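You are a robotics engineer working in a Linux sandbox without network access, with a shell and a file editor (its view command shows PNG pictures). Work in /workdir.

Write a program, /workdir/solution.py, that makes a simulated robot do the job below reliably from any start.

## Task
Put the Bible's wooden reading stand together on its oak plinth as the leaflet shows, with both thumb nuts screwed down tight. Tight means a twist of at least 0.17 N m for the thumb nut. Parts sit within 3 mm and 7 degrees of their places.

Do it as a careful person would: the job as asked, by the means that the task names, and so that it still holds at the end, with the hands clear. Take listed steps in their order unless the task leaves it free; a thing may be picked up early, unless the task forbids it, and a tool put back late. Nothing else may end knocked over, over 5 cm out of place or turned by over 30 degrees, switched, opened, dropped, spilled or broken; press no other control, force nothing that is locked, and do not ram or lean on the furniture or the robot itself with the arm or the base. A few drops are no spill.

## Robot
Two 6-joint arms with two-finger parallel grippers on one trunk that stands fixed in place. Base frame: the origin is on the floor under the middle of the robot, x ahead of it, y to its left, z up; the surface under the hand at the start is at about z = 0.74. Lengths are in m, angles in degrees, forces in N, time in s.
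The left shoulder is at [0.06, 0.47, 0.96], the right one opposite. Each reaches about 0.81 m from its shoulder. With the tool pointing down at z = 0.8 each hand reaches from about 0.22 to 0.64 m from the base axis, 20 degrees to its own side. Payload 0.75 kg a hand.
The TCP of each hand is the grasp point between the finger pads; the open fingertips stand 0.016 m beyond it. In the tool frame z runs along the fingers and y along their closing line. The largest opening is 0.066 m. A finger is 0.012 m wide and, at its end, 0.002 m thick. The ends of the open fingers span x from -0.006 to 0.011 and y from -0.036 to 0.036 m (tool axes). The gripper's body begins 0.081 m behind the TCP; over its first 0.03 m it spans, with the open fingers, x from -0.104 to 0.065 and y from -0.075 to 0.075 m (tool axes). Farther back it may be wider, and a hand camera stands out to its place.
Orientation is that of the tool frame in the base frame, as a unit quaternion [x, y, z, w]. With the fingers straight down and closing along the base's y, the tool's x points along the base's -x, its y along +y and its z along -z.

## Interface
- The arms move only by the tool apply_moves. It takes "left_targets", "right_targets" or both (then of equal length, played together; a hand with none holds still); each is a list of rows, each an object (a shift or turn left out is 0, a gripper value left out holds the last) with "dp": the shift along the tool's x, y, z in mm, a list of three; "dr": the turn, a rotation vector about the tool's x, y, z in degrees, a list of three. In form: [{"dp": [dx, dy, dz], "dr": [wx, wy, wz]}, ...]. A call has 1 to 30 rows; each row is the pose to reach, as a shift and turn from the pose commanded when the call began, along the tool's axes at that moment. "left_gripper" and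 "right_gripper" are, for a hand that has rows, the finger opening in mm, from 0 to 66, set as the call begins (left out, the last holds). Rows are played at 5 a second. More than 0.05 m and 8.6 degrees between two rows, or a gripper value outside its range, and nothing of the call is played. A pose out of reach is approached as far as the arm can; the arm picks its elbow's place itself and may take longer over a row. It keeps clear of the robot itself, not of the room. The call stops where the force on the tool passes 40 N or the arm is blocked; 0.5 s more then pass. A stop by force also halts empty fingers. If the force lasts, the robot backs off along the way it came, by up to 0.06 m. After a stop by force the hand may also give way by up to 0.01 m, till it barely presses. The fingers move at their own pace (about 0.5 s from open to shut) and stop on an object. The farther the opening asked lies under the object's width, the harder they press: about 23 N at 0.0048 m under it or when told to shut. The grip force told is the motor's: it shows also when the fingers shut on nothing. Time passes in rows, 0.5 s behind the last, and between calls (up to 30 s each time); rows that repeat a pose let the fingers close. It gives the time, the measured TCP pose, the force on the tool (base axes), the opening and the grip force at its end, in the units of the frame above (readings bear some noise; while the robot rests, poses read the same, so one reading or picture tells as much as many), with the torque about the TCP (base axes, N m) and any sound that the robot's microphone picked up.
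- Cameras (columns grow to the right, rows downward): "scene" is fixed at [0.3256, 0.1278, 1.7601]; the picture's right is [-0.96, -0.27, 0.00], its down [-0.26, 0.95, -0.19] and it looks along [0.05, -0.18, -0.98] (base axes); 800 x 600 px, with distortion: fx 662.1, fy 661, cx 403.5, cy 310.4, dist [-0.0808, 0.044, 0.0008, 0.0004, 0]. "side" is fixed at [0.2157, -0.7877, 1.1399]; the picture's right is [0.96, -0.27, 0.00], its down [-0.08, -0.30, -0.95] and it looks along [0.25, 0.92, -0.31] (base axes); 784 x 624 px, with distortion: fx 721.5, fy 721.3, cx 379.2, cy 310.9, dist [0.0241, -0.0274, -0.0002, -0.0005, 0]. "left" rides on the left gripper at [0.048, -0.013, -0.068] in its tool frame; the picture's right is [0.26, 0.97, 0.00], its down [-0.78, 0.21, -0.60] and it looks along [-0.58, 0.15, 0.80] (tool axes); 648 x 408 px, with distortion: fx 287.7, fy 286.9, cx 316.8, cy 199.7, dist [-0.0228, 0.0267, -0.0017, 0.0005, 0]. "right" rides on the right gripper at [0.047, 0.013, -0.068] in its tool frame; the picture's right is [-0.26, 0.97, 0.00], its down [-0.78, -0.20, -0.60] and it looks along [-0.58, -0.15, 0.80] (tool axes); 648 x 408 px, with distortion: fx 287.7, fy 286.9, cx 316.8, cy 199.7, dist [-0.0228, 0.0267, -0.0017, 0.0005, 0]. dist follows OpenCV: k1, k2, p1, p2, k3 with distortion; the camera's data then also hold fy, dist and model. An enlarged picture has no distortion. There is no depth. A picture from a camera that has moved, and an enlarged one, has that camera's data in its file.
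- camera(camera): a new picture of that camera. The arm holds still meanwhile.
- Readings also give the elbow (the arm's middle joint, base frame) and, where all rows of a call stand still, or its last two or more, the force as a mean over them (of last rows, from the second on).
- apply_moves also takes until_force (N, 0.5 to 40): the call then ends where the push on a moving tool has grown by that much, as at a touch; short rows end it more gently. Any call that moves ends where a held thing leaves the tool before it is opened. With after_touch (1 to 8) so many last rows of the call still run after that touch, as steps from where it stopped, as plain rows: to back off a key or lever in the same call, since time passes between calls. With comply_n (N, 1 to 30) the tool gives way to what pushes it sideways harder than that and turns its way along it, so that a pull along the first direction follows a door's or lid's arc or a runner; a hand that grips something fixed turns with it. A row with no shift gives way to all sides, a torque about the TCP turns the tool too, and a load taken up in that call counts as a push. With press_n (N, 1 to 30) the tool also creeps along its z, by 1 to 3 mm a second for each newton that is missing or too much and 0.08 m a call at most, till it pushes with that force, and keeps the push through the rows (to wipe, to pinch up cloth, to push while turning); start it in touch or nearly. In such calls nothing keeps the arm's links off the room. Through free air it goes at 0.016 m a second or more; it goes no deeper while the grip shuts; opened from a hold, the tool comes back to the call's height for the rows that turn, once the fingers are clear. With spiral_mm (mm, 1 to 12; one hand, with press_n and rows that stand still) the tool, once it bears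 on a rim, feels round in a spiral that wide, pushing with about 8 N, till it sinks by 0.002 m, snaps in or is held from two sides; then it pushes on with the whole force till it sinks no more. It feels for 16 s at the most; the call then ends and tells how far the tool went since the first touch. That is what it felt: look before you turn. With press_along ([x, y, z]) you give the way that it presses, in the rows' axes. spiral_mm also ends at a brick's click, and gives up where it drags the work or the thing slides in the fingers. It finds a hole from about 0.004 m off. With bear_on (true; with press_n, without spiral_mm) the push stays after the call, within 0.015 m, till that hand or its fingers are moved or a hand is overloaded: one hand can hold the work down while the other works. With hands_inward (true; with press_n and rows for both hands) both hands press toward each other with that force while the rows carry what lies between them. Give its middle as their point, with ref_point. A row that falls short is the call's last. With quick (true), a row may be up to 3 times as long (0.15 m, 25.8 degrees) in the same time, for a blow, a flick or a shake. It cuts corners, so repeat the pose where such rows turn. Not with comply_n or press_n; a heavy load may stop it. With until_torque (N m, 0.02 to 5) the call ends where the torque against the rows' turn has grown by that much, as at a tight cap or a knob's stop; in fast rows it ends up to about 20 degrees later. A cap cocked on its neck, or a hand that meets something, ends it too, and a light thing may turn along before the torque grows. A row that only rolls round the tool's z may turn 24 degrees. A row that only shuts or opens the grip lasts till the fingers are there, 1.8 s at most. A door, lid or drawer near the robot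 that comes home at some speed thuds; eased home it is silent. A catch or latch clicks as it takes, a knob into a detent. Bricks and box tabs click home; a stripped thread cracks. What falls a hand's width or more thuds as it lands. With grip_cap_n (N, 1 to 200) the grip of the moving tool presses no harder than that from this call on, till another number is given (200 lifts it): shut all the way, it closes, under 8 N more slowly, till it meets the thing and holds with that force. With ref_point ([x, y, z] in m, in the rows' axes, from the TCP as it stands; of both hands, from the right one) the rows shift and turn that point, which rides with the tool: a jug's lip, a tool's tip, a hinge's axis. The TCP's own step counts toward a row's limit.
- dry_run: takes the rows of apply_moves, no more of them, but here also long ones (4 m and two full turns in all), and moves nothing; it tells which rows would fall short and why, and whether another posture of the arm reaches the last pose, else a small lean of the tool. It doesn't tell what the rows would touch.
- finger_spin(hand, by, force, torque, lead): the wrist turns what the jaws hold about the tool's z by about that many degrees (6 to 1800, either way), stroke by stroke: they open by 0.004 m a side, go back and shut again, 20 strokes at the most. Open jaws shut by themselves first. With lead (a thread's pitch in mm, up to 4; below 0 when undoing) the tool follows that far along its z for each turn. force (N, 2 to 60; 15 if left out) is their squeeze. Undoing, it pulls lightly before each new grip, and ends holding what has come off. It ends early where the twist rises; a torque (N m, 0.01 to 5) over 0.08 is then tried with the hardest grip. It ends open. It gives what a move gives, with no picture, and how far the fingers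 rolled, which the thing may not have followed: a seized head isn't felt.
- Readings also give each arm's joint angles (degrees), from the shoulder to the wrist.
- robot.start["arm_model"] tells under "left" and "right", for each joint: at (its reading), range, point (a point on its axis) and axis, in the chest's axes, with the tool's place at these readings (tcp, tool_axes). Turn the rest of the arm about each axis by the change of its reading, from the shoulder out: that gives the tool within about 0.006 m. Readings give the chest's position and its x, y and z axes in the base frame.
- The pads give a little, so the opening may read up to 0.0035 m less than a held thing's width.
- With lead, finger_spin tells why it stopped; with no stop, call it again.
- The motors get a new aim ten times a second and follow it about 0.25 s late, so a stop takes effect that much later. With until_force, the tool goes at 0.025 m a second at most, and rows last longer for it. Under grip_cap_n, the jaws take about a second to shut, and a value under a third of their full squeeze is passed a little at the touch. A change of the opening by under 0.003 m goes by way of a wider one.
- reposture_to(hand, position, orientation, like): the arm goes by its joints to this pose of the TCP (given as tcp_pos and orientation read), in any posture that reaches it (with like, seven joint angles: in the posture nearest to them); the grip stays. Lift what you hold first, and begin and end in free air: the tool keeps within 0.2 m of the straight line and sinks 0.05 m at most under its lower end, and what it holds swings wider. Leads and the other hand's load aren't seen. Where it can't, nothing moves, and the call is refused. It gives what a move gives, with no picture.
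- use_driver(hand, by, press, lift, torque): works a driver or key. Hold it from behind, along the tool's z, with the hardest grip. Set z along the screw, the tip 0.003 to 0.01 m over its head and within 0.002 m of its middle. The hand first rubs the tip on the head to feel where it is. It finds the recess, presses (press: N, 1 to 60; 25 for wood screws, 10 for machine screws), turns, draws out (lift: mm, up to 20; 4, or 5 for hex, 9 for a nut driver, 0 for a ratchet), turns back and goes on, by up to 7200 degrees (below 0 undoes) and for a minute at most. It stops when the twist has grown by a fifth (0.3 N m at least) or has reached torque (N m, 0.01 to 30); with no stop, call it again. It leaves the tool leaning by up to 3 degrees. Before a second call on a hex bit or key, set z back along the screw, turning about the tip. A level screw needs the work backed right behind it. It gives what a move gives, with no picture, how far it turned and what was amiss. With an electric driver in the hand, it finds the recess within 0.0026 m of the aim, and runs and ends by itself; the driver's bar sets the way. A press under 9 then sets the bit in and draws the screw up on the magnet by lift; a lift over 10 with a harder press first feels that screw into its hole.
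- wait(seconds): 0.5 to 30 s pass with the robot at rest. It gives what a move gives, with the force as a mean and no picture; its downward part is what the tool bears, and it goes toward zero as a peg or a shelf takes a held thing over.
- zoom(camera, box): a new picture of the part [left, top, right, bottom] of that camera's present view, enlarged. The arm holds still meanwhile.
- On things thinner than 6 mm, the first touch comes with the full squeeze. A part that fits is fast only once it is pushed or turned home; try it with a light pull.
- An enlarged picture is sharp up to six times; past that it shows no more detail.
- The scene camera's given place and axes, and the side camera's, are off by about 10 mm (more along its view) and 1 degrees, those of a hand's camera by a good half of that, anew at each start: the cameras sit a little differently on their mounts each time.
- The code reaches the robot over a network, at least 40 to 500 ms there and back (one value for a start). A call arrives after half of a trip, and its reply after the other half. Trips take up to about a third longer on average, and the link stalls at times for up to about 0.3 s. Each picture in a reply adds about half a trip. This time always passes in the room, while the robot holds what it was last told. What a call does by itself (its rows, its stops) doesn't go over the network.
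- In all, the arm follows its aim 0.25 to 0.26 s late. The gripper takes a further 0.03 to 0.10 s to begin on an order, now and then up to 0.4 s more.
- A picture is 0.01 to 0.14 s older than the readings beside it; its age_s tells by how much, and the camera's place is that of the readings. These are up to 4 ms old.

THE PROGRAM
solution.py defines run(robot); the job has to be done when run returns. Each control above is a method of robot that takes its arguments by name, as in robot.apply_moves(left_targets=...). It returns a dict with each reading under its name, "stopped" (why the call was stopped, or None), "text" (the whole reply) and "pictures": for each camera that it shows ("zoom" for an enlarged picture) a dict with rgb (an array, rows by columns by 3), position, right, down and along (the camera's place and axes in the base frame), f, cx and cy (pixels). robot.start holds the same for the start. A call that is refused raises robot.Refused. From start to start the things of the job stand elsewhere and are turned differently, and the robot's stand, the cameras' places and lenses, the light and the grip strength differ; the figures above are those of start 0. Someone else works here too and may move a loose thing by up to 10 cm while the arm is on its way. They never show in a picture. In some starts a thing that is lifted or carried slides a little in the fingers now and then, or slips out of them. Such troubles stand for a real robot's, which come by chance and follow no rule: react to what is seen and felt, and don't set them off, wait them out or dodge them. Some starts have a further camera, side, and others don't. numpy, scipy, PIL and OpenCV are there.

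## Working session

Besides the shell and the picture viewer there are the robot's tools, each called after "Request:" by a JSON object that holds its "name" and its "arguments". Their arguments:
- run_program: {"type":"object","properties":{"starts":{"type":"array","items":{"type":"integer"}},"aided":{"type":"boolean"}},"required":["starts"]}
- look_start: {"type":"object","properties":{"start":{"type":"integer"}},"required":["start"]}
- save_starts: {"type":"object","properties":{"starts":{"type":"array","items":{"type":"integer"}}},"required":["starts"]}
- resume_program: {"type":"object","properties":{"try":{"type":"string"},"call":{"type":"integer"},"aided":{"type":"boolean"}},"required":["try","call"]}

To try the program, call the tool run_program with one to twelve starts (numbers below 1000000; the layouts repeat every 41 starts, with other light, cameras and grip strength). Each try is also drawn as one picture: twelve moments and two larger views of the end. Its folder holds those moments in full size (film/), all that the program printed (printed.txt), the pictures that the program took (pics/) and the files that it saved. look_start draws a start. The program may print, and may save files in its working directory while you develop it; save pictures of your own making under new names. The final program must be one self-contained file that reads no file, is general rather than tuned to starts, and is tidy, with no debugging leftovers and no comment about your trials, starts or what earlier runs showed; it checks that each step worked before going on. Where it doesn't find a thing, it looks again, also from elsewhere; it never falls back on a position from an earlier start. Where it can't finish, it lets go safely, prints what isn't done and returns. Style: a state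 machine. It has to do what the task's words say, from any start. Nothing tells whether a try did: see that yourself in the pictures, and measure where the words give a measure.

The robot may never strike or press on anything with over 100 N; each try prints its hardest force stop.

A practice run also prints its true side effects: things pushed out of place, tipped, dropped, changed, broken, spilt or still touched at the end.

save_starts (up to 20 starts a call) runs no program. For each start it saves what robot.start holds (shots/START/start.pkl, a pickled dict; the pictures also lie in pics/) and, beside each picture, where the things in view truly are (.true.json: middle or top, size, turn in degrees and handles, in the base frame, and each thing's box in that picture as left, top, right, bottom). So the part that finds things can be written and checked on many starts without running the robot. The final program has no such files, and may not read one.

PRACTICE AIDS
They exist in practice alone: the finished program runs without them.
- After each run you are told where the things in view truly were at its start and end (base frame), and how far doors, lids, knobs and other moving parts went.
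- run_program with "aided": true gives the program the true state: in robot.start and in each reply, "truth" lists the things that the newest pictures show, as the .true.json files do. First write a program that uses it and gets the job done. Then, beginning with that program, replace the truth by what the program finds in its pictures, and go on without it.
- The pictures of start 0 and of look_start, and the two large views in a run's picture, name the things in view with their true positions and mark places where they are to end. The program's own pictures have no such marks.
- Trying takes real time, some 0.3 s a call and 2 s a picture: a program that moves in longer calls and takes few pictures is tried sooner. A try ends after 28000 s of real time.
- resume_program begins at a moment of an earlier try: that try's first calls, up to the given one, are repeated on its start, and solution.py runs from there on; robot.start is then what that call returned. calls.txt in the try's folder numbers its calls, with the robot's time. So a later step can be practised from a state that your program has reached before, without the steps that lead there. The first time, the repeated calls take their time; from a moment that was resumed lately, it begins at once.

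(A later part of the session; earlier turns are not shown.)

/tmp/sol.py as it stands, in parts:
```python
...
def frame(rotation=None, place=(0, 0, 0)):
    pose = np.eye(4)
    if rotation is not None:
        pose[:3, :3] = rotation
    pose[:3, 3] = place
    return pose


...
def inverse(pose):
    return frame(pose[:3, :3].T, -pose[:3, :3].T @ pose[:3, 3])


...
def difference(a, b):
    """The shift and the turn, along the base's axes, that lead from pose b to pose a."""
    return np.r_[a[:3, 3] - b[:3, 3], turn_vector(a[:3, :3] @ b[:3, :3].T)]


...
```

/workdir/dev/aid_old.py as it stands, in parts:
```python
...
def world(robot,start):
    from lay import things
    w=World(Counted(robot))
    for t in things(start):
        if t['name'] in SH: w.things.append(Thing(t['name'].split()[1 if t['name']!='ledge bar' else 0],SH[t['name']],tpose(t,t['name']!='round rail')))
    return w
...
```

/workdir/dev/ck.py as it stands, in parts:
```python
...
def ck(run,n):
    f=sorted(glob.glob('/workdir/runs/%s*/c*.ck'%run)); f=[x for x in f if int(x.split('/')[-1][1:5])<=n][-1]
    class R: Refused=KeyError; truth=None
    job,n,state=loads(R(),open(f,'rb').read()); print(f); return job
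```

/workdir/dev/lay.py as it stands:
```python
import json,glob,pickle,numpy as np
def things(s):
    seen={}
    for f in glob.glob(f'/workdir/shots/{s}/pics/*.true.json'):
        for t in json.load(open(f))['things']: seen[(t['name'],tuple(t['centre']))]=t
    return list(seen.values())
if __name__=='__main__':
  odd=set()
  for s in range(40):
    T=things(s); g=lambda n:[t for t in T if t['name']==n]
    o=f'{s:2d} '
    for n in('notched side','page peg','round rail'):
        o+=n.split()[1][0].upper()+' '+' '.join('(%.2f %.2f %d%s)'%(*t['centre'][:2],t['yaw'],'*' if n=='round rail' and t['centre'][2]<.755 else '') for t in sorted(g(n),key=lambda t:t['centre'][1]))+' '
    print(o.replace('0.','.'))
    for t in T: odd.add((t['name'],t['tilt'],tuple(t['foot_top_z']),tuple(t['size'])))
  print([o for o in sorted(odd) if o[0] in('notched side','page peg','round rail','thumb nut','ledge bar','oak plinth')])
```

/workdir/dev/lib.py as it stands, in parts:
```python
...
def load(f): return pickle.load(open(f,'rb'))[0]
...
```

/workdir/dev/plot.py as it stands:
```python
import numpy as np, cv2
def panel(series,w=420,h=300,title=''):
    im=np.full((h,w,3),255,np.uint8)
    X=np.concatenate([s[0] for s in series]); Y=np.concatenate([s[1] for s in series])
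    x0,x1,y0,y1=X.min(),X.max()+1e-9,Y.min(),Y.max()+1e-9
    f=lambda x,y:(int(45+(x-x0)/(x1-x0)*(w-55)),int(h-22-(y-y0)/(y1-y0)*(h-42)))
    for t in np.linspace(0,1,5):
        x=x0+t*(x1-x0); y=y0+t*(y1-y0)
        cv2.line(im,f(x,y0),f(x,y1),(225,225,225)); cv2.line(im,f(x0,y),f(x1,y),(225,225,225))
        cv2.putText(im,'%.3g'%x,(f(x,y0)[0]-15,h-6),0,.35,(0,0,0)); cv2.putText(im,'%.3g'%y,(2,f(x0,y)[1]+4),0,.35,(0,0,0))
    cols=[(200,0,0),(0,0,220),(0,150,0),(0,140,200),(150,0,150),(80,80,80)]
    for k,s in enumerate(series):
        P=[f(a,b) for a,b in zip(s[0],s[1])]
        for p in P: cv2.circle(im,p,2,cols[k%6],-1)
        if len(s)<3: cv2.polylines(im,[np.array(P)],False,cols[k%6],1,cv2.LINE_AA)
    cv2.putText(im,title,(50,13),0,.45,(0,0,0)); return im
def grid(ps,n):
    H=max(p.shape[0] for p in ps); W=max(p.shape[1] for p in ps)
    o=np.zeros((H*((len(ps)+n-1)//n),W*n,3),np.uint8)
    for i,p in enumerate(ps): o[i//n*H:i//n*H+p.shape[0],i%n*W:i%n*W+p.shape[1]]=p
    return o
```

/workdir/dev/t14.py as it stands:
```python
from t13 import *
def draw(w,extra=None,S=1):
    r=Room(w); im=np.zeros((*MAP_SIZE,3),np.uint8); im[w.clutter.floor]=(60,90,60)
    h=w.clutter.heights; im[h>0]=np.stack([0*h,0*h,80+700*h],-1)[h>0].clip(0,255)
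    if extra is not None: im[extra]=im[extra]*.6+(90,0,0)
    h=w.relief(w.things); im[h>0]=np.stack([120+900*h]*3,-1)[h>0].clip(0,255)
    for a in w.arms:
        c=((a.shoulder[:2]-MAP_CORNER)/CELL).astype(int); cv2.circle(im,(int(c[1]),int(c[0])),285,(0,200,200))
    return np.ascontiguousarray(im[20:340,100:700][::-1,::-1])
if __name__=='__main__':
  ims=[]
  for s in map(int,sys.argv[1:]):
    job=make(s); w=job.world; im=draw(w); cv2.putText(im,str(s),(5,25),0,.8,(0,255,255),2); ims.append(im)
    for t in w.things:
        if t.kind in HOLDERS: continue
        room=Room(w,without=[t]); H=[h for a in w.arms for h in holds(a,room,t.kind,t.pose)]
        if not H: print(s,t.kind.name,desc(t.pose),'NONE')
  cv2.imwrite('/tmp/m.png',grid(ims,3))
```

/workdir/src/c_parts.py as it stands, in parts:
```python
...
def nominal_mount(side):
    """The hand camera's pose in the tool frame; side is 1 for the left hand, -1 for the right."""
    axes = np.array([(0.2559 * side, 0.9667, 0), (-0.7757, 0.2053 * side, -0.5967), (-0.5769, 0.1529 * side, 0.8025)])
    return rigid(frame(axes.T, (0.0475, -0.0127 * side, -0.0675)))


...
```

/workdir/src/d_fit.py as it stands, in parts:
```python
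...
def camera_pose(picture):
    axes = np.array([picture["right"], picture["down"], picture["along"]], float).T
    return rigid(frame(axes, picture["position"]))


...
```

```bash
cd /workdir; cat src/d_fit.py; cat dev/aid.py; cat dev/ed.py dev/ck.py dev/py
```

```text
# ----------------------------------------------- fitting shapes to pictures

class Slack:
    """What is unknown about a pose: shifts along and turns round three axes at a pivot."""

    def __init__(self, pivot, millimetres, degrees, axes=np.eye(3)):
        self.pivot, self.axes = np.array(pivot, float), axes
        self.scale = np.diag(np.r_[np.ones(3) * millimetres * MM, np.ones(3) * degrees * DEG])
        self.value, self.doubt = np.zeros(6), np.eye(6)

    def motion(self):
        step = self.scale @ self.value
        rotation = turn(self.axes @ step[3:])
        return frame(rotation, self.pivot + self.axes @ step[:3] - rotation @ self.pivot)

    def effect(self, points, gradients):
        """How the measures with these gradients at these points change with each unknown."""
        arms = points - carry(self.motion(), self.pivot)
        return np.hstack([gradients @ self.axes, np.cross(arms, gradients) @ self.axes]) @ self.scale


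class Placed:
    """Something with a guessed pose, moved by its slacks from the first to the last."""

    def __init__(self, guess, slacks=()):
        self.guess, self.slacks = guess, list(slacks)

    @property
    def pose(self):
        pose = self.guess
        for slack in self.slacks:
            pose = slack.motion() @ pose
        return pose


class Body(Placed):
    """A shape in the room. One that is not measured only hides others."""

    def __init__(self, shape, guess, slacks=(), measured=True, margin=0.0):
        super().__init__(guess, slacks)
        self.shape, self.measured, self.margin = shape, measured, margin
        self.support, self.seen = 0.0, 0.0


def camera_pose(picture):
    axes = np.array([picture["right"], picture["down"], picture["along"]], float).T
    return rigid(frame(axes, picture["position"]))


class View(Placed):
    """A picture, with the pose that its camera is thought to have."""

    def __init__(self, picture, guess=None, slacks=(), mat=None):
        super().__init__(camera_pose(picture) if guess is None else guess, slacks)
        self.mat = mat
        self.focal = np.array([picture["f"], picture.get("fy", picture["f"])], float)
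        self.centre = np.array([picture["cx"], picture["cy"]], float)
        self.distortion = np.array(picture.get("dist", np.zeros(5)), float)
        self.rgb = cv2.GaussianBlur(np.asarray(picture["rgb"], np.float32), (0, 0), 0.6)
        self.size = np.array(self.rgb.shape[1::-1])

    def pixels(self, local):
        """Pixels of points given in the camera's frame; far off for those out of its field."""
        depth = np.maximum(local[..., 2], 1e-4)
        x, y = local[..., 0] / depth, local[..., 1] / depth
        k1, k2, p1, p2, k3 = self.distortion
        r2 = np.minimum(x * x + y * y, 2.5)
        radial = 1 + r2 * (k1 + r2 * (k2 + r2 * k3))
        bent = np.stack([x * radial + 2 * p1 * x * y + p2 * (r2 + 2 * x * x),
                         y * radial + 2 * p2 * x * y + p1 * (r2 + 2 * y * y)], -1)
        return np.clip(bent * self.focal + self.centre, -1e4, 1e4)

    def project(self, points):
        return self.pixels(carry(inverse(self.pose), points))

    def inside(self, pixels, border=3):
        return np.all((pixels >= border) & (pixels <= self.size - 1 - border), axis=-1)

    def sample(self, pixels):
        pixels = pixels.astype(np.float32)
        return cv2.remap(self.rgb, pixels[..., 0], pixels[..., 1], cv2.INTER_LINEAR,
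                         borderMode=cv2.BORDER_REPLICATE)

    def read(self, image, points, outside):
        """The values of an image of this view at points in the room."""
        return self.at(image, self.project(points), outside)

    def at(self, image, pixels, outside):
        u, v = np.moveaxis(np.clip(pixels.round().astype(int), 0, self.size - 1), -1, 0)
        return np.where(self.inside(pixels, 0), image[v, u], outside)

    def covered(self, bodies, border=0):
        """Where the picture shows these bodies."""
        mask = np.zeros(self.size[::-1], np.uint8)
        for body in bodies:
            placing = inverse(self.pose) @ body.pose
            for *_, corners in body.shape.solids:
                local = carry(placing, corners)
                if local[:, 2].max() > 0.005:
                    cv2.fillConvexPoly(mask, cv2.convexHull(self.pixels(local).round().astype(np.int32)), 1)
        return grown(mask, border) > 0

    def mat_tone(self):
        """The mat's colour: the least red of the large areas on the table."""
        xs, ys = np.meshgrid(np.arange(0.3, 0.7, 0.004), np.arange(-0.6, 0.4, 0.004))
        pixels = self.project(np.stack([xs, ys, np.full_like(xs, TABLE)], -1))
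        tone = tones(self.sample(pixels))[self.inside(pixels)]
        tone = tone[tone[:, 2] > np.percentile(tone[:, 2], 75) - 0.6]
        middle = np.median(tone[tone[:, 0] <= np.percentile(tone[:, 0], 20)], axis=0)
        for _ in range(5):
            spread = np.linalg.norm((tone - middle)[:, :2], axis=1)
            middle = np.median(tone[spread <= max(0.04, np.percentile(spread, 5))], axis=0)
        return middle

    def materials(self):
        """Each pixel's material, by its hue round the grey point beside the mat's colour."""
        tone = tones(self.rgb) - self.mat
        red, yellow = tone[..., 0] - 0.12, tone[..., 1] + 0.045
        hue, strength = np.arctan2(yellow, red) / DEG, np.hypot(red, yellow)
        grey = np.where(tone[..., 2] > -0.4, WHITE, BLACK)
        return np.select([strength < 0.06, (hue > 112) | (hue < -165), strength < np.where(grey == BLACK, 0.13, 0.08),
                          hue > 67, hue > 43, hue > -20], [grey, MAT, grey, BRASS, OAK, WALNUT], grey)

    def greys(self):
        """Where the picture has no colour, as on the robot itself, with a small border."""
        return grown(cv2.medianBlur((self.materials >= WHITE).astype(np.uint8), 3), 2) > 0

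    def shows(self, material):
        """Where the picture may show a material; glare leaves brass almost white."""
        return (self.materials == material) | ((material == BRASS) & (self.rgb[..., :2].min(-1) > 245))

    def colour_match(self, body, others):
        """The share of a body's picture that has its colour."""
        eye = self.pose[:3, 3]
        points = carry(body.pose, body.shape.skin(4 * MM))[::1 + len(body.shape.skin(4 * MM)) // 400]
        points = points[cast(eye, points, others)[0] > 1]
        found = self.read(self.shows(body.shape.material), points, -1)
        return float(np.sum(found == 1) / (np.sum(found >= 0) + 1e-9))


def grown(image, radius):
    return cv2.dilate(image, cv2.getStructuringElement(cv2.MORPH_ELLIPSE, (2 * radius + 1,) * 2))


def tones(rgb):
    """Colours as (log red/green, log green/blue, log brightness)."""
    logs = np.log(rgb + 8)
    return np.stack([logs[..., 0] - logs[..., 1], logs[..., 1] - logs[..., 2],
                     np.log(rgb.mean(-1) + 8)], -1)


def cast(eye, targets, bodies, shrink=0.0):
    """For rays from eye through targets: the first hit's range (1 at the target), material, normal."""
    reach = np.full(len(targets), np.inf)
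    material = np.full(len(targets), MAT)
    normal = np.zeros((len(targets), 3))
    for body in bodies:
        pose = body.pose
        origin = carry(inverse(pose), eye)
        rays = (targets - eye) @ pose[:3, :3]
        ways = unit(rays)
        for planes, middle, radius, stuff, _ in body.shape.solids:
            offset = middle - origin
            near = np.flatnonzero(offset @ offset - (ways @ offset) ** 2 < (radius + body.margin) ** 2)
            if not len(near):
                continue
            slopes = rays[near] @ planes[:, :3].T + 1e-12
            ranges = -(planes[:, :3] @ origin + planes[:, 3] + shrink - body.margin) / slopes
            entries = np.where(slopes < 0, ranges, -np.inf)
            entry = entries.max(1)
            hit = (entry < np.where(slopes > 0, ranges, np.inf).min(1)) & (entry > 0) & (entry < reach[near])
            reach[near[hit]], material[near[hit]] = entry[hit], stuff
            normal[near[hit]] = planes[entries[hit].argmax(1), :3] @ pose[:3, :3].T
    return reach, material, normal


class Edges:
    """The model edges that a view should show, and the picture's edges near each of them."""

    CHOICES = 4

    def __init__(self, view, bodies, slacks, radius):
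        self.view = view
        camera = view.pose
        eye = camera[:3, 3]
        parts = []
        for index, body in enumerate(bodies):
            if body.measured:
                pose = body.pose
                points, tangents, pits = body.shape.edges(carry(inverse(pose), eye))
                parts.append(np.hstack([carry(pose, points), tangents @ pose[:3, :3].T,
                                        pits @ pose[:3, :3].T, np.full((len(points), 1), index)]))
        arms = [body for body in bodies if body.shape.material == BLACK and not body.measured]
        things = [body for body in bodies if body not in arms]
        table = np.vstack(parts + [np.zeros((0, 10))])
        table = table[view.inside(view.project(table[:, :3]))]
        table = table[cast(eye, table[:, :3], things, 0.25 * MM)[0] > 1]
        points, tangents, pits = table[:, :3], table[:, 3:6], table[:, 6:9]
        distance = np.linalg.norm(points - eye, axis=1)
        outward = np.cross(unit(points - eye), tangents)
        squareness = np.linalg.norm(outward, axis=1)
        outward = unit(outward)
        aside = outward * np.maximum(0.7 * MM, 1.5 * distance / view.focal[0])[:, None]
        far_a, stuff_a, normal_a = cast(eye, points - aside, things)
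        far_b, stuff_b, normal_b = cast(eye, points + aside, things)
        by_arm = ((cast(eye, points - aside, arms)[0] < far_a) | (cast(eye, points + aside, arms)[0] < far_b))

        contrast = COLOURS[stuff_b] - COLOURS[stuff_a]
        differ = stuff_a != stuff_b
        pit = np.sum(pits * outward, 1)
        is_pit = ~differ & (np.abs(pit) > 0.15) & (stuff_a != MAT)
        gap = np.abs(np.minimum(far_a, 9) - np.minimum(far_b, 9)) * distance
        crease = ~differ & (stuff_a != MAT) & ((np.sum(normal_a * normal_b, 1) < 0.75) | (gap > 15 * MM))
        contrast[is_pit] = np.outer(-np.sign(pit[is_pit]), (0, 0, 0.3))
        weight = np.select([differ, is_pit, crease], [1.0, 0.6, 0.4]) * np.clip(squareness * 1.5, 0, 1)
        own = np.array([body.shape.material for body in bodies])[table[:, 9].astype(int)]
        weight[((stuff_a == BLACK) | (stuff_b == BLACK)) != (own == BLACK)] = 0
        if arms:
            weight[by_arm & view.read(view.greys, points, True)] = 0
        weight[(own == BLACK) & ~differ] = 0
        weight[np.minimum(far_a, far_b) < 1 - 8 * MM / distance] = 0

        tops = [np.isin(stuff, (OAK, WALNUT)) & (normal[:, 2] > 0.95)
                for stuff, normal in ((stuff_a, normal_a), (stuff_b, normal_b))]
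        glossy = (tops[0] | tops[1]) & (eye[2] - points[:, 2] < 0.75 * distance)

        keep = weight > 0.1
        points, tangents, outward = points[keep], tangents[keep], outward[keep]
        self.points, self.weight, self.contrast = points, weight[keep], contrast[keep]
        self.owner, self.shiny, self.glossy = table[keep, 9].astype(int), own[keep] == BRASS, glossy[keep]
        self.by_arm = by_arm[keep]  # where the arm's rough outline leaves open whether the edge shows
        self.pixels = view.project(points)
        self.along = unit(view.project(points + 1e-4 * tangents) - self.pixels)
        self.normal = self.along[:, ::-1] * (1, -1)
        growth = np.sum((view.project(points + 1e-4 * outward) - self.pixels) * self.normal, 1) / 1e-4
        self.normal *= np.sign(growth)[:, None]
        gradients = outward * np.abs(growth)[:, None]
        self.jacobian = np.zeros((len(points), 6 * len(slacks)))
        for k, slack in enumerate(slacks):
            sign = np.array([(slack in body.slacks) - (slack in view.slacks) for body in bodies])
            self.jacobian[:, 6 * k:6 * k + 6] = slack.effect(points, gradients) * sign[self.owner, None]
        self.offsets, self.strengths = self.search(radius)

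    def search(self, radius):
        if not len(self.points):
            return np.zeros((0, self.CHOICES)), np.zeros((0, self.CHOICES))
        steps = np.arange(-radius - 3, radius + 4)
        line = self.pixels[:, None] + steps[:, None] * self.normal[:, None]
        rgb = sum(self.view.sample(line + t * self.along[:, None]) for t in (-2, -1, 0, 1, 2)) / 5
        tone = tones(rgb)
        glare = self.shiny[:, None] * np.clip((rgb[..., 0] - 235) / 18, 0, 1)
        tone[..., 1] += glare * np.maximum(0.7 - tone[..., 1], 0)
        slope = np.linalg.norm(rgb[:, 2:] - rgb[:, :-2], axis=2)
        before, here, after = slope[:, 1:-3], slope[:, 2:-2], slope[:, 3:-1]
        peak = (here >= before) & (here > after) & self.view.inside(line[:, 3:-3])
        refined = steps[3:-3] + 0.5 * (before - after) / np.minimum(before - 2 * here + after, -1e-6)
        change = (tone[:, 6:] + tone[:, 5:-1] - tone[:, :-6] - tone[:, 1:-5]) / 2
        sharp = tone[:, 4:-2, 2] - tone[:, 2:-4, 2]
        trust = np.where(np.abs(self.contrast[:, 2:]) > 0.7, (1, 1, 0.3), (1, 1, 0.08))
        template = self.contrast * trust
        match = np.einsum("nsc,nc->ns", change, template) / (np.sum(template * self.contrast, 1) + 1e-9)[:, None]
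        coloured = np.abs(self.contrast[:, :2]).sum(1) > 0
        shading = np.where(self.contrast[:, 2:] == 0, np.abs(sharp), sharp * np.sign(self.contrast[:, 2:]))
        strength = np.where(coloured[:, None], np.minimum(match * 1.6, 1) * np.minimum(here / 14, 1),
                            (shading - 0.03) / 0.14)
        washed_out = 0.7 * self.glossy[:, None] * np.clip((np.abs(sharp) - 0.03) / 0.14, 0, 1)
        strength = np.clip(strength, washed_out, 1) * peak
        if self.by_arm.any():
            strength[self.by_arm] *= ~self.view.at(self.view.greys, line[self.by_arm, 3:-3], True)
        rank = strength * (0.7 + 0.3 * here / (here.max(1, keepdims=True) + 1e-9))
        best = np.argsort(-rank * (1 - 0.3 * np.abs(steps[3:-3]) / radius), axis=1)[:, :self.CHOICES]
        return np.take_along_axis(refined * peak, best, 1), np.take_along_axis(rank, best, 1)


def settle(jacobian, weight, offsets, strengths, values, starts, widths):
    """Pulls each start to the nearest pose at which model and picture edges meet; gives the best."""
    size = len(values)
    steps = starts - values
    for width in widths:
        misses = offsets - (steps @ jacobian.T)[:, :, None]
        votes = strengths * np.exp(-0.5 * np.minimum((misses / width) ** 2, 40))
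        total = votes.sum(2)
        miss = (votes * misses).sum(2) / total.clip(1e-9)
        trust = weight * total / (total + 0.2) / (2 * width ** 2)
        information = (jacobian.T * trust[:, None]) @ jacobian + np.eye(size)
        pull = (trust * miss) @ jacobian - (values + steps)
        steps = steps + np.linalg.solve(information, pull[:, :, None])[:, :, 0]
    misses = offsets - (steps @ jacobian.T)[:, :, None]
    agreement = (strengths * np.exp(-0.5 * np.minimum((misses / max(1.5, widths[-1])) ** 2, 40))).max(2)
    best = np.argmax(agreement @ weight - 0.7 * np.sum((values + steps) ** 2, 1))
    return values + steps[best], agreement[best], information[best]


def fit(sights, radius=30):
    """Moves the slacks of (view, bodies) pairs till the shapes lie on the pictures' edges.

    Each body is left with how much of its edges was in sight (seen) and the share
    of those that the pictures bear out (support).
    """
    bodies = list(dict.fromkeys(body for _, shown in sights for body in shown))
    slacks = list(dict.fromkeys(s for placed in [view for view, _ in sights] + bodies for s in placed.slacks))
    random = np.random.default_rng(1)
    for reach in [r for r in (radius, radius // 2) if r > 8] + [8, 4]:
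        found = [Edges(view, shown, slacks, reach) for view, shown in sights]
        jacobian, weight, offsets, strengths = (
            np.concatenate([getattr(edges, name) for edges in found])
            for name in ("jacobian", "weight", "offsets", "strengths"))
        values = np.concatenate([slack.value for slack in slacks])
        starts = values[None]
        if reach > 8 and len(weight):
            scatter = random.normal(size=(15, len(values)))
            moved = np.sqrt(np.mean((scatter @ jacobian.T) ** 2))
            starts = np.vstack([starts, values + scatter * min(1.2, 0.45 * reach / (moved + 1e-9))])
        widths = np.geomspace(reach / 3.5, max(0.9, reach / 14), 9)
        values, agreement, information = settle(jacobian, weight, offsets, strengths, values, starts, widths)
        doubt = np.linalg.inv(information)
        for k, slack in enumerate(slacks):
            own = slice(6 * k, 6 * k + 6)
            slack.value, slack.doubt = values[own], doubt[own, own]
    owners = np.array([bodies.index(shown[k]) for edges, (_, shown) in zip(found, sights) for k in edges.owner])
    sure = ~np.concatenate([edges.by_arm for edges in found])
    for index, body in enumerate(bodies):
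        mine = sure & (owners == index)
        body.seen = float(weight[mine].sum())
        body.support = float(agreement[mine] @ weight[mine]) / (body.seen + 1e-9)
from lib import *
import time,gzip,io,traceback
KINDS=[plinth_kind,ledge_kind,nut_kind,side_kind,rail_kind,peg_kind,block_kind,cradle_kind]
SHAPES=[k.shape for k in KINDS]+[PALM,LINK]
TN={plinth_kind:'oak plinth'}
AB={plinth_kind:'PL',ledge_kind:'le',nut_kind:'nu',side_kind:'si',rail_kind:'ra',peg_kind:'pe',block_kind:'BL',cradle_kind:'CR'}
SHOTS=[]; LOG=[None]; PICS=[True]
def log(*a):
    if LOG[0] is None: LOG[0]=open('log.txt','a')
    print(*a,file=LOG[0],flush=True)
class Counted:
    def __init__(s,robot,n=0): s.r=robot; s.n=n; s.start=robot.start; s.Refused=robot.Refused; s.truth=robot.start.get('truth'); s.t=robot.start.get('time_s',0)
    def __getattr__(s,k):
        f=getattr(s.r,k)
        def g(**a):
            s.n+=1
            try: r=f(**a)
            except s.Refused as e: log('   #%d REFUSED'%s.n,k,e); raise
            if r.get('truth'): s.truth=r['truth']
            if k in('camera','zoom'): SHOTS.append(r['pictures'])
            s.t=r.get('time_s',s.t)
            if k not in('camera','zoom'):
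                h=[x for x in('left','right') if x+'_targets' in a or a.get('hand')==x]
                extra=[l for l in r['text'].split('\n') if not l.startswith(('left_','right_','chest','time_s','truth')) and l.strip() and 'allow a turn' not in l and 'stops so far' not in l]
                o=' '.join('%s %s F%s o%.1f'%(x[0],(np.array(r[x+'_tcp_pos'])/MM).round(1),np.round(r[x+'_wrist_force']).astype(int),r[x+'_opening']/MM)+(' tz%.2f'%r[x+'_wrist_torque'][2]) for x in h)
                log('   #%d %.0fs'%(s.n,s.t),'n%d'%len(a.get(h[0]+'_targets',[])) if h else '',o,*['%s=%s'%(q,np.round(v,2)) for q,v in a.items() if not q.endswith('targets') and q!='hand'],' | '.join(extra).replace('; the commanded pose is now the measured one','')[:260])
            return r
        return g
def mid(kind):
    p=np.vstack([s[-1] for s in kind.shape.solids]); return (p.min(0)+p.max(0))/2
def true_of(w,t):
    c=carry(t.pose,mid(t.kind)); T=[x for x in (w.robot.truth or []) if x['name']==TN.get(t.kind,t.kind.name)]
    if T:
        x=min(T,key=lambda x:length(c-x['centre'])); return x,(c-x['centre'])/MM
    return None,None
def tell(w,t):
    o='%s%d:%.2f/%.1f'%(AB[t.kind],t.seen,t.support,t.colour); x,d=true_of(w,t)
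    if x: o+='(%.0f %.0f %.0f)'%tuple(d)
    return o
_look=World.look
def look(w,arm,target=None,*a,**k):
    SHOTS.clear(); before=dumps(w,(w,arm,target,a,k),True) if PICS[0] else None
    t0=time.time(); r=_look(w,arm,target,*a,**k); n=w.robot.n
    if PICS[0]: pickle.dump((before,[{c:dict(p,rgb=cv2.imencode('.png',p['rgb'],[16,1])[1]) for c,p in x.items()} for x in SHOTS],w.robot.truth),open('K%04d.pk'%n,'wb'))
    if PICS[0]:
        for i,s in enumerate(w.sights): cv2.imwrite('L%04d%s.jpg'%(n,'' if i==0 else 'z'),overlay(*s,S=1.5 if i==0 else 1.2),[1,80])
    log('  L%d'%n,arm.name[0] if arm else 'S','ok' if r else 'NO','%.1fs'%(time.time()-t0),' '.join(tell(w,t) for t in w.things if t.seen>5 or t is target),*['HOLD '+desc(inverse(t.local)) for t in w.things if t.carrier is arm and arm])
    return r
World.look=look
_match=World.match
def match(w,arm,views,*a):
    global fit
    _fit=fit.__globals__['fit']
    def spy(sights,*b): w.sights=sights; return _fit(sights,*b)
    fit.__globals__['fit']=spy
    try: return _match(w,arm,views,*a)
    finally: _fit.__globals__['fit']=_fit
World.match=match
def dumps(w,what,slim=False):
    class P(pickle.Pickler):
        def persistent_id(s,o):
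            if o is w.robot: return 'robot'
            if isinstance(o,Shape): return 's%d'%SHAPES.index(o) if o in SHAPES else None
            if isinstance(o,Kind): return 'k%d'%KINDS.index(o)
            if isinstance(o,np.ndarray) and o.ndim>=2 and o.shape[:2] in((600,800),(408,648)): return 'none'
            if isinstance(o,dict) and 'pictures' in o and o['pictures']: return 'empty'
            if slim and isinstance(o,Clutter): return 'none'
    sights=w.__dict__.pop('sights',None); f=io.BytesIO(); P(f).dump(what); w.sights=sights
    return gzip.compress(f.getvalue(),1)
def loads(robot,data):
    class U(pickle.Unpickler):
        def persistent_load(s,k): return robot if k=='robot' else None if k in('none','empty') else (SHAPES if k[0]=='s' else KINDS)[int(k[1:])]
        def find_class(s,m,n): return KeyError if n=='Refused' else super().find_class(m,n)
    return U(io.BytesIO(gzip.decompress(data))).load()
def save(job,name,state): open(name+'.ck','wb').write(dumps(job.world,(job,job.world.robot.n,state)))
def relook(run,n,go=True):
    before,shots,tr=pickle.load(open(sorted(glob.glob('/workdir/runs/%s*/K%04d.pk'%(run,n)))[0],'rb'))
    class R:
        Refused=KeyError; truth=tr
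        def camera(s,**k): return {'pictures':{c:dict(p,rgb=cv2.imdecode(p['rgb'],1)) for c,p in shots.pop(0).items()}}
        zoom=camera
    r=R(); r.n=n; w,arm,target,a,k=loads(r,before); PICS[0]=False; LOG[0]=sys.stdout
    if go: w.look(arm,target,*a,**k)
    return w,arm,target
def restore(robot,f):
    robot=Counted(robot)
    job,robot.n,state=loads(robot,open(glob.glob('/workdir/runs/%s*/c%04d*.ck'%(f[0],f[1]))[0],'rb').read())
    fresh=Job(robot)
    for a,b in((job,fresh),(job.world,fresh.world),(job.hands,fresh.hands),*zip(job.world.arms,fresh.world.arms)):
        for k,v in b.__dict__.items(): a.__dict__.setdefault(k,v)
    for arm in job.world.arms:
        if arm.reply is None: arm.reply=robot.start
        if arm.name+'_tcp_pos' in robot.start and length(arm.read[:3,3]-robot.start[arm.name+'_tcp_pos'])>.006: print('ARM DIFFERS'); arm.take(robot.start); arm.forget_command()
    return job,state
def hd(h):
    return '%s[%s t%d c%.1f]'%(h.arm.name[0],' '.join('%d'%x for x in carry(h.grasp.pose,(.0035,0,.008))/MM),np.degrees(np.arccos(-h.grasp.pose[2,2])),h.cost)
class Halt(BaseException): pass
def instrument(job,until,most):
    count=[0]; T0=time.time()
    def wrap_state(name):
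        f=getattr(Job,name)
        def g(self):
            w=self.world; n=w.robot.n
            if name not in('route','choose','check','report') and not glob.glob('c%04d*'%n): save(self,'c%04d_%s'%(n,name),name)
            o='== #%d %.0fs/%.0fs %s %s'%(n,w.robot.t,time.time()-T0,name,AB[self.part.kind] if self.part else '')
            if name=='approach': o+=' '+hd(self.plan.hold)
            if name=='hand_over': o+=' '+hd(self.plan.taker)+' at '+desc(self.plan.pose)
            log(o); count[0]+=1
            if until(self,name) or count[0]>most: print('HALT',o); raise Halt
            try: return f(self)
            except (Trouble,w.robot.Refused) as e: log('!! #%d TROUBLE'%w.robot.n,e); print('#%d %s:'%(w.robot.n,name),end=' '); raise
        g.__name__=name; setattr(Job,name,g)
    for name in STATES:
        if hasattr(Job,name): wrap_state(name)
STATES='withdraw approach wake survey make_way slide choose route pick hand_over lay_down insert screw check inspect recover give_up report reseat search'.split()
def main(robot,resume=None,skip=(),until=lambda job,name:False,most=400,state=None,pics=True):
    PICS[0]=pics
    if resume: job,st=restore(robot,resume)
    else: job,st=Job(Counted(robot)),'wake'
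    for k in skip: job.seated[k]=Thing(STEPS[k][0],np.eye(4))
    instrument(job,until,most)
    try: job.run(getattr(job,state or st))
    except Halt: pass
    return job
def err(arm,T): d=difference(arm.pose,T); return '%s %s F%s o%.1f'%((d[:3]/MM).round(1),(d[3:]/DEG).round(1),arm.reply[arm.name+'_wrist_force'],arm.opening/MM)
_sink=Hands.sink
def sink(self,thing,goal,*b):
    a=(thing.pose-goal)[:3,3]/MM; r=_sink(self,thing,goal,*b); log('  SINK #%d'%self.world.robot.n,AB[thing.kind],r,a.round(1),((thing.pose-goal)[:3,3]/MM).round(1)); return r
Hands.sink=sink
import glob
def sub(*pairs):
    """edits whichever src file holds the text; (start,end) replaces a span; failures are told, the rest goes on"""
    if len(pairs)%2: pairs=pairs[1:]
    for a,b in zip(pairs[::2],pairs[1::2]):
        key=a[0] if isinstance(a,tuple) else a
        F={f:open(f).read() for f in glob.glob('/workdir/src/[a-z]_*.py')}
        n=sum(s.count(key) for s in F.values())
        if n!=1: print('EDIT FAILED',n,repr(key[:90])); continue
        f,s=next((f,s) for f,s in F.items() if key in s)
        if isinstance(a,tuple):
            i=s.index(key); j=s.find(a[1],i+1) if a[1] else len(s)
            if j<0: print('EDIT FAILED no end',repr(a[1])); continue
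            s=s[:i]+b+s[j:]
        else: s=s.replace(a,b)
        open(f,'w').write(s)
from t14 import *
from aid import loads,desc,hd,tell
def ck(run,n):
    f=sorted(glob.glob('/workdir/runs/%s*/c*.ck'%run)); f=[x for x in f if int(x.split('/')[-1][1:5])<=n][-1]
    class R: Refused=KeyError; truth=None
    job,n,state=loads(R(),open(f,'rb').read()); print(f); return job
#!/bin/bash
PYTHONPATH=/workdir/dev:$PYTHONPATH exec python3 "$@"
```

```bash
cd /workdir/dev; cat lib.py | head -40; cat > /tmp/t.py <<'E'
from lib import *
import glob,pickle
for s in range(0,41):
    try: st=pickle.load(open('/workdir/shots/%d/start.pkl'%s,'rb'))
    except Exception as e: print(s,e); continue
    o=''
    for n,side in(('left',1),('right',-1)):
        rd=frame(Rotation.from_quat(st[n+'_orientation']).as_matrix(),st[n+'_tcp_pos'])
        m=inverse(rd)@camera_pose(st['pictures'][n]); d=difference(m,nominal_mount(side))
        o+=' %s %s'%((d[:3]/MM).round(1),(d[3:]/DEG).round(2))
    print(s,o)
print(st['left_orientation'],st['left_tcp_pos'],{k:v for k,v in st['pictures']['left'].items() if k!='rgb'})
E
./py /tmp/t.py
```

```text
import glob,pickle,sys,os
sys.path.insert(0,'/workdir/dev')
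exec(''.join(open(f).read() for f in sorted(glob.glob('/workdir/src/[a-z]_*.py'))))
from plot import panel,grid
np.set_printoptions(precision=3,suppress=True,linewidth=200)
def overlay(view,bodies,S=2,peaks=True,crop=False,gamma=.8):
    im=cv2.resize((255*(view.rgb[:,:,::-1]/255)**gamma).astype(np.uint8),None,fx=S,fy=S,interpolation=cv2.INTER_CUBIC)
    e=Edges(view,bodies,[],4)
    ag=(e.strengths*np.exp(-.5*(e.offsets/1.5)**2)).max(1) if len(e.points) else []
    for p,a in zip(e.pixels,ag):
        q=((p+.5)*S-.5)*16
        cv2.circle(im,(int(q[0]),int(q[1])),18,(255,60,0) if a>.4 else (0,0,255),-1,cv2.LINE_AA,4)
    if crop and len(e.points):
        lo=np.maximum((e.pixels.min(0)-15)*S,0).astype(int); hi=((e.pixels.max(0)+15)*S).astype(int); im=im[lo[1]:hi[1],lo[0]:hi[0]]
    return im
def load(f): return pickle.load(open(f,'rb'))[0]
def desc(T): return 'p%s r%s'%((T[:3,3]*1000).round(1),(turn_vector(T[:3,:3])/DEG).round(2))
def loadpng(f):
    import json
    p=json.load(open(f[:-4]+'.json')); p['rgb']=cv2.imread(f)[:,:,::-1]; return p
def ortho(view,T,xr,yr,S=6,step=10,gamma=.8):
    xs=np.arange(xr[0]*S,xr[1]*S)/S; ys=np.arange(yr[1]*S,yr[0]*S,-1)/S
    X,Y=np.meshgrid(xs,ys); pts=carry(T,np.stack([X,Y,0*X],-1)*MM)
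    o=np.ascontiguousarray((255*(view.sample(view.project(pts))[:,:,::-1]/255)**gamma).astype(np.uint8)); g=o.copy()
    for x in range(-300,301,step):
        cv2.line(g,((x-xr[0])*S,0),((x-xr[0])*S,9999),(255,0,0),1); cv2.line(g,(0,(yr[1]-x)*S),(9999,(yr[1]-x)*S),(255,0,0),1)
    o=cv2.addWeighted(o,.65,g,.35,0)
    for x in range(-300,301,step):
        cv2.putText(o,str(x),((x-xr[0])*S+2,12),0,.4,(0,0,160)); cv2.putText(o,str(x),(2,(yr[1]-x)*S-2),0,.4,(0,0,160))
    return o
def rays(view,step=2):
    u,v=np.meshgrid(np.arange(0,view.size[0],step),np.arange(0,view.size[1],step))
    K=np.array([[view.focal[0],0,view.centre[0]],[0,view.focal[1],view.centre[1]],[0,0,1]])
    n=cv2.undistortPoints(np.stack([u,v],-1).reshape(-1,1,2).astype(float),K,view.distortion).reshape(-1,2)
    return carry(view.pose,np.c_[n,np.ones(len(n))]),u.shape
def tint(view,bodies,S=1):
    t,sh=rays(view); r,m,n=cast(view.pose[:3,3],t,bodies); m=m.reshape(sh)
    im=overlay(view,bodies,S=S,gamma=.6); m=cv2.resize(m.astype(np.uint8),im.shape[1::-1],interpolation=cv2.INTER_NEAREST)
    im[m==BLACK]=im[m==BLACK]*.7+(0,0,70); return im
def toolR(yaw=0,tilt=0,az=0):
0  [-0.8 -0.1  0.1] [0.03 0.02 0.03] [ 0.3 -0.1  0.4] [ 0.02 -0.03 -0.  ]
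1  [ 0.5  0.  -0.5] [ 0.03  0.02 -0.03] [ 0.1 -0.1  0.3] [ 0.04  0.03 -0.03]
2  [-0.2 -0.2 -0.1] [ 0.08 -0.09  0.05] [0.2 0.  0.3] [ 0.02 -0.11  0.03]
3  [-0.3 -0.3 -0.2] [-0.01  0.02 -0.08] [0.1 0.1 0.2] [-0.01  0.03  0.  ]
4  [ 0.1 -0.3 -0.3] [ 0.01 -0.01  0.07] [-0.1  0.3  0.1] [ 0.06 -0.02  0.11]
5  [-0.2  0.3  0.4] [-0.17  0.01  0.08] [-0.  -0.4  0.2] [-0.14  0.03  0.11]
6  [-0.   0.4 -0.3] [-0.03  0.01 -0.08] [ 0.  -0.3  0.1] [ 0.03  0.03 -0.04]
7  [-0.3  0.8 -0.1] [0.04 0.   0.03] [-0.5 -0.5  0.4] [-0.04 -0.02  0.04]
8  [-0.4 -0.1 -0.1] [-0.12 -0.   -0.01] [ 0.3 -0.4  0. ] [-0.06 -0.03  0.08]
9  [-0.6  0.1 -0.4] [-0.05  0.1  -0.06] [-0.  -0.3  0.1] [-0.05  0.13  0.  ]
10  [-0.4 -0.1 -0.1] [-0.13  0.01 -0.13] [ 0.6 -0.3  0.2] [-0.13 -0.06 -0.06]
11  [-0.7  0.2 -0.1] [-0.02  0.04 -0.12] [ 0.1 -0.5  0.2] [-0.05  0.08 -0.03]
12  [ 0.2  0.7 -0.1] [0.04 0.03 0.  ] [-0.2 -0.3  0.1] [ 0.1   0.11 -0.02]
13  [ 0.5  0.2 -0. ] [-0.05 -0.04  0.04] [-0.3 -0.2  0.1] [-0.05 -0.08  0.14]
14  [ 0.3 -0.1  0.1] [0.01 0.06 0.13] [-2.1 -1.   3.4] [-0.04 -0.01  0.08]
15  [-0.5  0.3 -0.1] [-0.05  0.06 -0.04] [ 0.5 -0.5  0.1] [-0.11  0.01  0.  ]
16  [ 0.6 -0.4  0.3] [0.09 0.   0.06] [ 0.2 -0.   0.1] [ 0.04  0.06 -0.03]
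17  [ 0.7  0.2 -0.3] [-0.01 -0.06 -0.06] [-0.3  0.6  0.3] [0.04 0.   0.08]
18  [-0.   0.4 -0.2] [-0.06  0.03 -0.12] [ 0.2 -0.3  0.2] [-0.01  0.    0.01]
19  [-1.7  1.1  1.8] [0.05 0.   0.02] [-0.1 -0.1  0.1] [ 0.08 -0.08  0.06]
20  [ 0.3  0.2 -0.2] [ 0.02  0.03 -0.12] [-0.1 -0.   0. ] [-0.04 -0.02 -0.09]
21  [ 0.6  0.2 -0.4] [-0.07 -0.03 -0.16] [-0.4 -0.3 -0.1] [-0.08 -0.11 -0.08]
22  [-0.6 -0.  -0.4] [ 0.11 -0.04 -0.01] [0.1 0.1 0.3] [ 0.01 -0.05  0.05]
23  [-0.5  0.1 -0.1] [-0.02  0.08 -0.04] [0.3 0.  0. ] [0.07 0.07 0.07]
24  [-0.2  0.1 -0.3] [-0.09 -0.03  0.  ] [ 0.4 -0.1 -0.2] [-0.04  0.07 -0.03]
25  [-0.1 -0.4 -0.2] [ 0.07 -0.04  0.05] [0.4 0.2 0.1] [0.11 0.04 0.1 ]
26  [-0.   0.4 -0.2] [-0.15  0.04  0.01] [-0.2 -0.4 -0. ] [-0.06  0.09 -0.02]
27  [ 0.3  0.2 -0.3] [-0.    0.05  0.04] [-0.2 -0.   0.5] [0.06 0.1  0.1 ]
28  [-1.4 -0.1  1.5] [ 0.16  0.1  -0.08] [0.4 0.2 0.2] [0.04 0.13 0.07]
29  [-0.4  0.2 -0.1] [-0.06  0.06 -0.1 ] [ 0.1 -0.3  0. ] [-0.08  0.12 -0.04]
30  [-0.2  0.8 -0.3] [ 0.03 -0.01 -0.11] [-0.2 -0.1  0.2] [ 0.04 -0.02 -0.03]
31  [-0.   0.9 -0.1] [-0.04  0.06  0.07] [-0.  -0.6  0.2] [-0.07  0.04  0.07]
32  [-0.3 -0.1 -0. ] [ 0.09 -0.05  0.11] [ 0.3 -0.4  0.3] [0.01 0.01 0.07]
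33  [-0.  -0.2 -0.3] [ 0.1   0.05 -0.07] [0.1 0.3 0. ] [0.05 0.04 0.05]
34  [ 0.1  0.2 -0.1] [-0.04  0.08 -0.06] [-0.1 -0.1  0.1] [-0.08  0.11  0.09]
35  [ 0.1  0.2 -0.2] [0.02 0.08 0.03] [-0.3 -0.1  0.4] [0.04 0.11 0.03]
36  [-0.5 -0.3 -0.3] [-0.03  0.05 -0.02] [-0.5 -0.4  1.1] [-0.02  0.06 -0.  ]
37  [-0.5 -0.3  0.1] [-0.06  0.06 -0.14] [0.3 0.3 0.1] [-0.02  0.1  -0.05]
38  [ 0.3 -0.2 -0.2] [ 0.04  0.03 -0.02] [-0.   0.3  0.4] [-0.01  0.09  0.11]
39  [ 0.7 -0.3  0.1] [ 0.01 -0.02 -0.04] [-0.  -0.1  0.5] [-0.   -0.02  0.08]
40 [Errno 2] No such file or directory: '/workdir/shots/40/start.pkl'
[0.002, 1.0, 0.003, -0.007] [0.4345, 0.3516, 0.992] {'position': array([0.387, 0.338, 1.06 ]), 'right': array([-0.253,  0.968,  0.009]), 'down': array([0.784, 0.199, 0.587]), 'along': array([ 0.566,  0.156, -0.809]), 'f': 287.7, 'cx': 316.8, 'cy': 199.7, 'fy': 286.9, 'dist': array([-0.023,  0.027, -0.002,  0.001,  0.   ]), 'model': 'radial', 'age_s': 0.11}
```

```bash
cd /workdir/dev; grep -n "nominal_mount" ../src/*.py *.py | cut -c1-150; cat > /tmp/t.py <<'E'
from ck import *
import glob
for d in sorted(glob.glob('/workdir/runs/03[3-6]*')):
    try: job=ck(d.split('/')[-1],200)
    except Exception as e: continue
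    s=int(d.split('start')[1]); st=pickle.load(open('/workdir/shots/%d/start.pkl'%(s%41),'rb'))
    for a in job.world.arms:
        n=a.name; rd=frame(Rotation.from_quat(st[n+'_orientation']).as_matrix(),st[n+'_tcp_pos'])
        m=inverse(rd)@camera_pose(st['pictures'][n])
        print(s,n,(difference(a.mount,nominal_mount(a.side))[:3]/MM).round(1),(difference(a.mount,nominal_mount(a.side))[3:]/DEG).round(2),(difference(m,nominal_mount(a.side))[:3]/MM).round(1))
E
./py /tmp/t.py | grep -v ck; cat t14.py | head -40; cat t13.py
```

```text
../src/c_parts.py:126:def nominal_mount(side):
../src/c_parts.py:195:    kept, lens = [], nominal_mount(1)[:3, 3] * (1, 0, 1)
../src/e_arm.py:34:        self.mount = nominal_mount(self.side)
../src/e_arm.py:210:        self.read = camera_pose(picture) @ inverse(nominal_mount(self.side))
../src/f_world.py:134:        mount = nominal_mount(arm.side)
fallback_033.py:348:def nominal_mount(side):
fallback_033.py:417:    kept, lens = [], nominal_mount(1)[:3, 3] * (1, 0, 1)
fallback_033.py:834:        self.mount = nominal_mount(self.side)
fallback_033.py:1005:        self.read = camera_pose(picture) @ inverse(nominal_mount(self.side))
fallback_033.py:1141:        mount = nominal_mount(arm.side)
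t10.py:19:    H=hide if cam=='scene' else [Body(finger_shape(.066),camera_pose(p)@inverse(nominal_mount(1 if cam=='left' else -1)),[sl],measured=False
t6.py:9:        M=nominal_mount(sd); sl=Slack(M[:3,3],5,.5)
3 left [ 0.4 -1.5 -6.1] [0.1  0.22 0.01] [-0.3 -0.3 -0.2]
3 right [-2.4  0.8  3.2] [-0.13 -0.29 -0.46] [0.1 0.1 0.2]
35 left [ 0.4 -1.5 -6.1] [0.1  0.22 0.01] [ 0.1  0.2 -0.2]
35 right [-2.4  0.8  3.2] [-0.13 -0.29 -0.46] [-0.3 -0.1  0.4]
11 left [-0.7 -2.4 -7.4] [-0.03 -0.01 -0.04] [-0.7  0.2 -0.1]
11 right [-2.2 -0.1 -0.2] [-0.32 -0.18  0.06] [ 0.1 -0.5  0.2]
14 left [-12.1  -0.4   8. ] [ 0.51  0.41 -0.25] [ 0.3 -0.1  0.1]
14 right [  4.7  -3.2 -14.3] [-0.32 -0.36  0.72] [-2.1 -1.   3.4]
4 left [-2.9  0.3  8.7] [-0.26 -0.31 -0.43] [ 0.1 -0.3 -0.3]
4 right [ 2.3 -0.5 -2.9] [-0.17 -0.18  0.15] [-0.1  0.3  0.1]
5 left [  8.8   0.7 -10.9] [-0.06  0.12  0.3 ] [-0.2  0.3  0.4]
5 right [ 0.9 -7.2 -5. ] [-0.28 -0.05  0.18] [-0.  -0.4  0.2]
14 left [-12.1  -0.4   7.9] [ 0.51  0.42 -0.24] [ 0.3 -0.1  0.1]
14 right [  4.7  -3.2 -14.3] [-0.31 -0.36  0.72] [-2.1 -1.   3.4]
21 left [1.6 5.5 5.1] [-0.05  0.1   0.05] [ 0.6  0.2 -0.4]
21 right [-4.  -4.1 -5.5] [-0.08  0.27  0.42] [-0.4 -0.3 -0.1]
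32 left [ 3.6  2.1 -7. ] [-0.52  0.12 -0.08] [-0.3 -0.1 -0. ]
32 right [ 5.9  0.9 -1. ] [-0.19  0.57 -0.34] [ 0.3 -0.4  0.3]
5 left [  8.8   0.7 -10.9] [-0.06  0.12  0.3 ] [-0.2  0.3  0.4]
5 right [ 0.9 -7.2 -5. ] [-0.28 -0.05  0.18] [-0.  -0.4  0.2]
from t13 import *
def draw(w,extra=None,S=1):
    r=Room(w); im=np.zeros((*MAP_SIZE,3),np.uint8); im[w.clutter.floor]=(60,90,60)
    h=w.clutter.heights; im[h>0]=np.stack([0*h,0*h,80+700*h],-1)[h>0].clip(0,255)
    if extra is not None: im[extra]=im[extra]*.6+(90,0,0)
    h=w.relief(w.things); im[h>0]=np.stack([120+900*h]*3,-1)[h>0].clip(0,255)
    for a in w.arms:
        c=((a.shoulder[:2]-MAP_CORNER)/CELL).astype(int); cv2.circle(im,(int(c[1]),int(c[0])),285,(0,200,200))
    return np.ascontiguousarray(im[20:340,100:700][::-1,::-1])
if __name__=='__main__':
  ims=[]
  for s in map(int,sys.argv[1:]):
    job=make(s); w=job.world; im=draw(w); cv2.putText(im,str(s),(5,25),0,.8,(0,255,255),2); ims.append(im)
    for t in w.things:
        if t.kind in HOLDERS: continue
        room=Room(w,without=[t]); H=[h for a in w.arms for h in holds(a,room,t.kind,t.pose)]
        if not H: print(s,t.kind.name,desc(t.pose),'NONE')
  cv2.imwrite('/tmp/m.png',grid(ims,3))
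from aid import *
from lay import things
import time
KD={'oak plinth':plinth_kind,**{k.name:k for k in(ledge_kind,nut_kind,side_kind,rail_kind,peg_kind,block_kind,cradle_kind)}}
class Rb:
    Refused=KeyError
    def __init__(s,st): s.start=st
    def camera(s,camera): return {'pictures':s.start['pictures']}
def make(s):
    st=pickle.load(open(f'/workdir/shots/{s}/start.pkl','rb')); job=Job(Rb(st)); w=job.world
    for t in things(s):
        if t['name'] in KD: w.add(KD[t['name']],tpose(t,t['name']!='round rail'))
    if not w.all(block_kind):
        sd=max(w.all(side_kind),key=lambda t:-t.pose[1,3]); w.add(block_kind,sd.pose@shift(-.065,0,-.006))
    for t in w.things:
        if t.kind in(side_kind,peg_kind): t.attach(w.all(block_kind)[0],IN_SEAT)
        if t.kind is rail_kind and t.pose[2,3]>.755 and w.all(cradle_kind): t.attach(w.all(cradle_kind)[0],IN_SEAT)
    v=w.scene_view(); sl=Slack(v.pose[:3,3],10,1); v.slacks=[sl]; fit([(v,[Body(t.shape,t.pose) for t in w.things]+w.hiding())],30)
    w.clutter.carve(v,w.things,[])
    X,Y=CELL_PLACES[...,0],CELL_PLACES[...,1]; edge=X[w.clutter.floor].min()
    m=(X>edge+.01)&(((X<.53)&(Y<.29))|((X<.66)&(Y>-.3)&(Y<.29)))
    w.clutter.floor|=m; w.clutter.heights[m]=0; w.clutter.heights[(Y>.29)&(X<.68)]=np.minimum(w.clutter.heights[(Y>.29)&(X<.68)],.09)*((Y>.34)[(Y>.29)&(X<.68)])
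    return job
def hd(h):
    return '%s[%s t%d c%.1f]'%(h.arm.name[0],' '.join('%d'%x for x in carry(h.grasp.pose,(.0035,0,.008))/MM),np.degrees(np.arccos(-h.grasp.pose[2,2])),h.cost)
if __name__=='__main__':
  for s in map(int,sys.argv[1:]):
    job=make(s); w=job.world; st=job.make_way; o=''; T0=time.time()
    if any(w.missing(k) for k in NEEDED): print(s,'missing',[k.name for k in NEEDED if w.missing(k)]); continue
    try:
      for it in range(150):
        n=st.__name__; p=job.part; t0=time.time()
        if n=='slide': job.plinth.put(job.way[1][-1]); o+=' SLIDE%s'%(job.plinth.pose[:2,3].round(2)); st=job.make_way
        elif n=='approach': h=job.plan.hold; p.carrier,p.local=h.arm,inverse(h.grasp.pose); h.arm.grasp=h.grasp; h.arm.joints=h.arm.joints_for(frame(DOWN,(.35,.3*h.arm.side,1))); o+='\n   %s %s'%(p.kind.name.split()[-1 if p.kind is not ledge_kind else 0],hd(h)); st=job.route
        elif n=='hand_over': h=job.plan.taker; p.carrier,p.local=h.arm,inverse(h.grasp.pose); h.arm.grasp=h.grasp; o+=' >%s %.1f'%(hd(h),job.plan.cost); st=job.route
        elif n=='lay_down': p.carrier,p.local=None,job.spot; o+=' lay%s'%job.spot[:2,3].round(2); st=job.make_way
        elif n=='insert': p.carrier,p.local=job.plinth,STEPS[job.step][1]; job.seated[job.step]=p; o+=' in %.1f'%job.plan.cost; st=job.choose
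        elif n=='inspect': break
        else: st=st()
        if time.time()-t0>3: o+=' (%s %.0fs)'%(n,time.time()-t0)
    except Trouble as e: o+=' TROUBLE %s'%e
    print(s,'%.0fs'%(time.time()-T0),o if len(sys.argv)<5 else ' '.join(x if 'TROUBLE' in x or 'SLIDE' in x else x.split()[0]+':'+''.join(c[0] for c in x.replace('>',' ').split() if c[:2] in('l[','r['))+('_' if 'lay' in x else '') for x in o.split('\n') if x.strip()))
```

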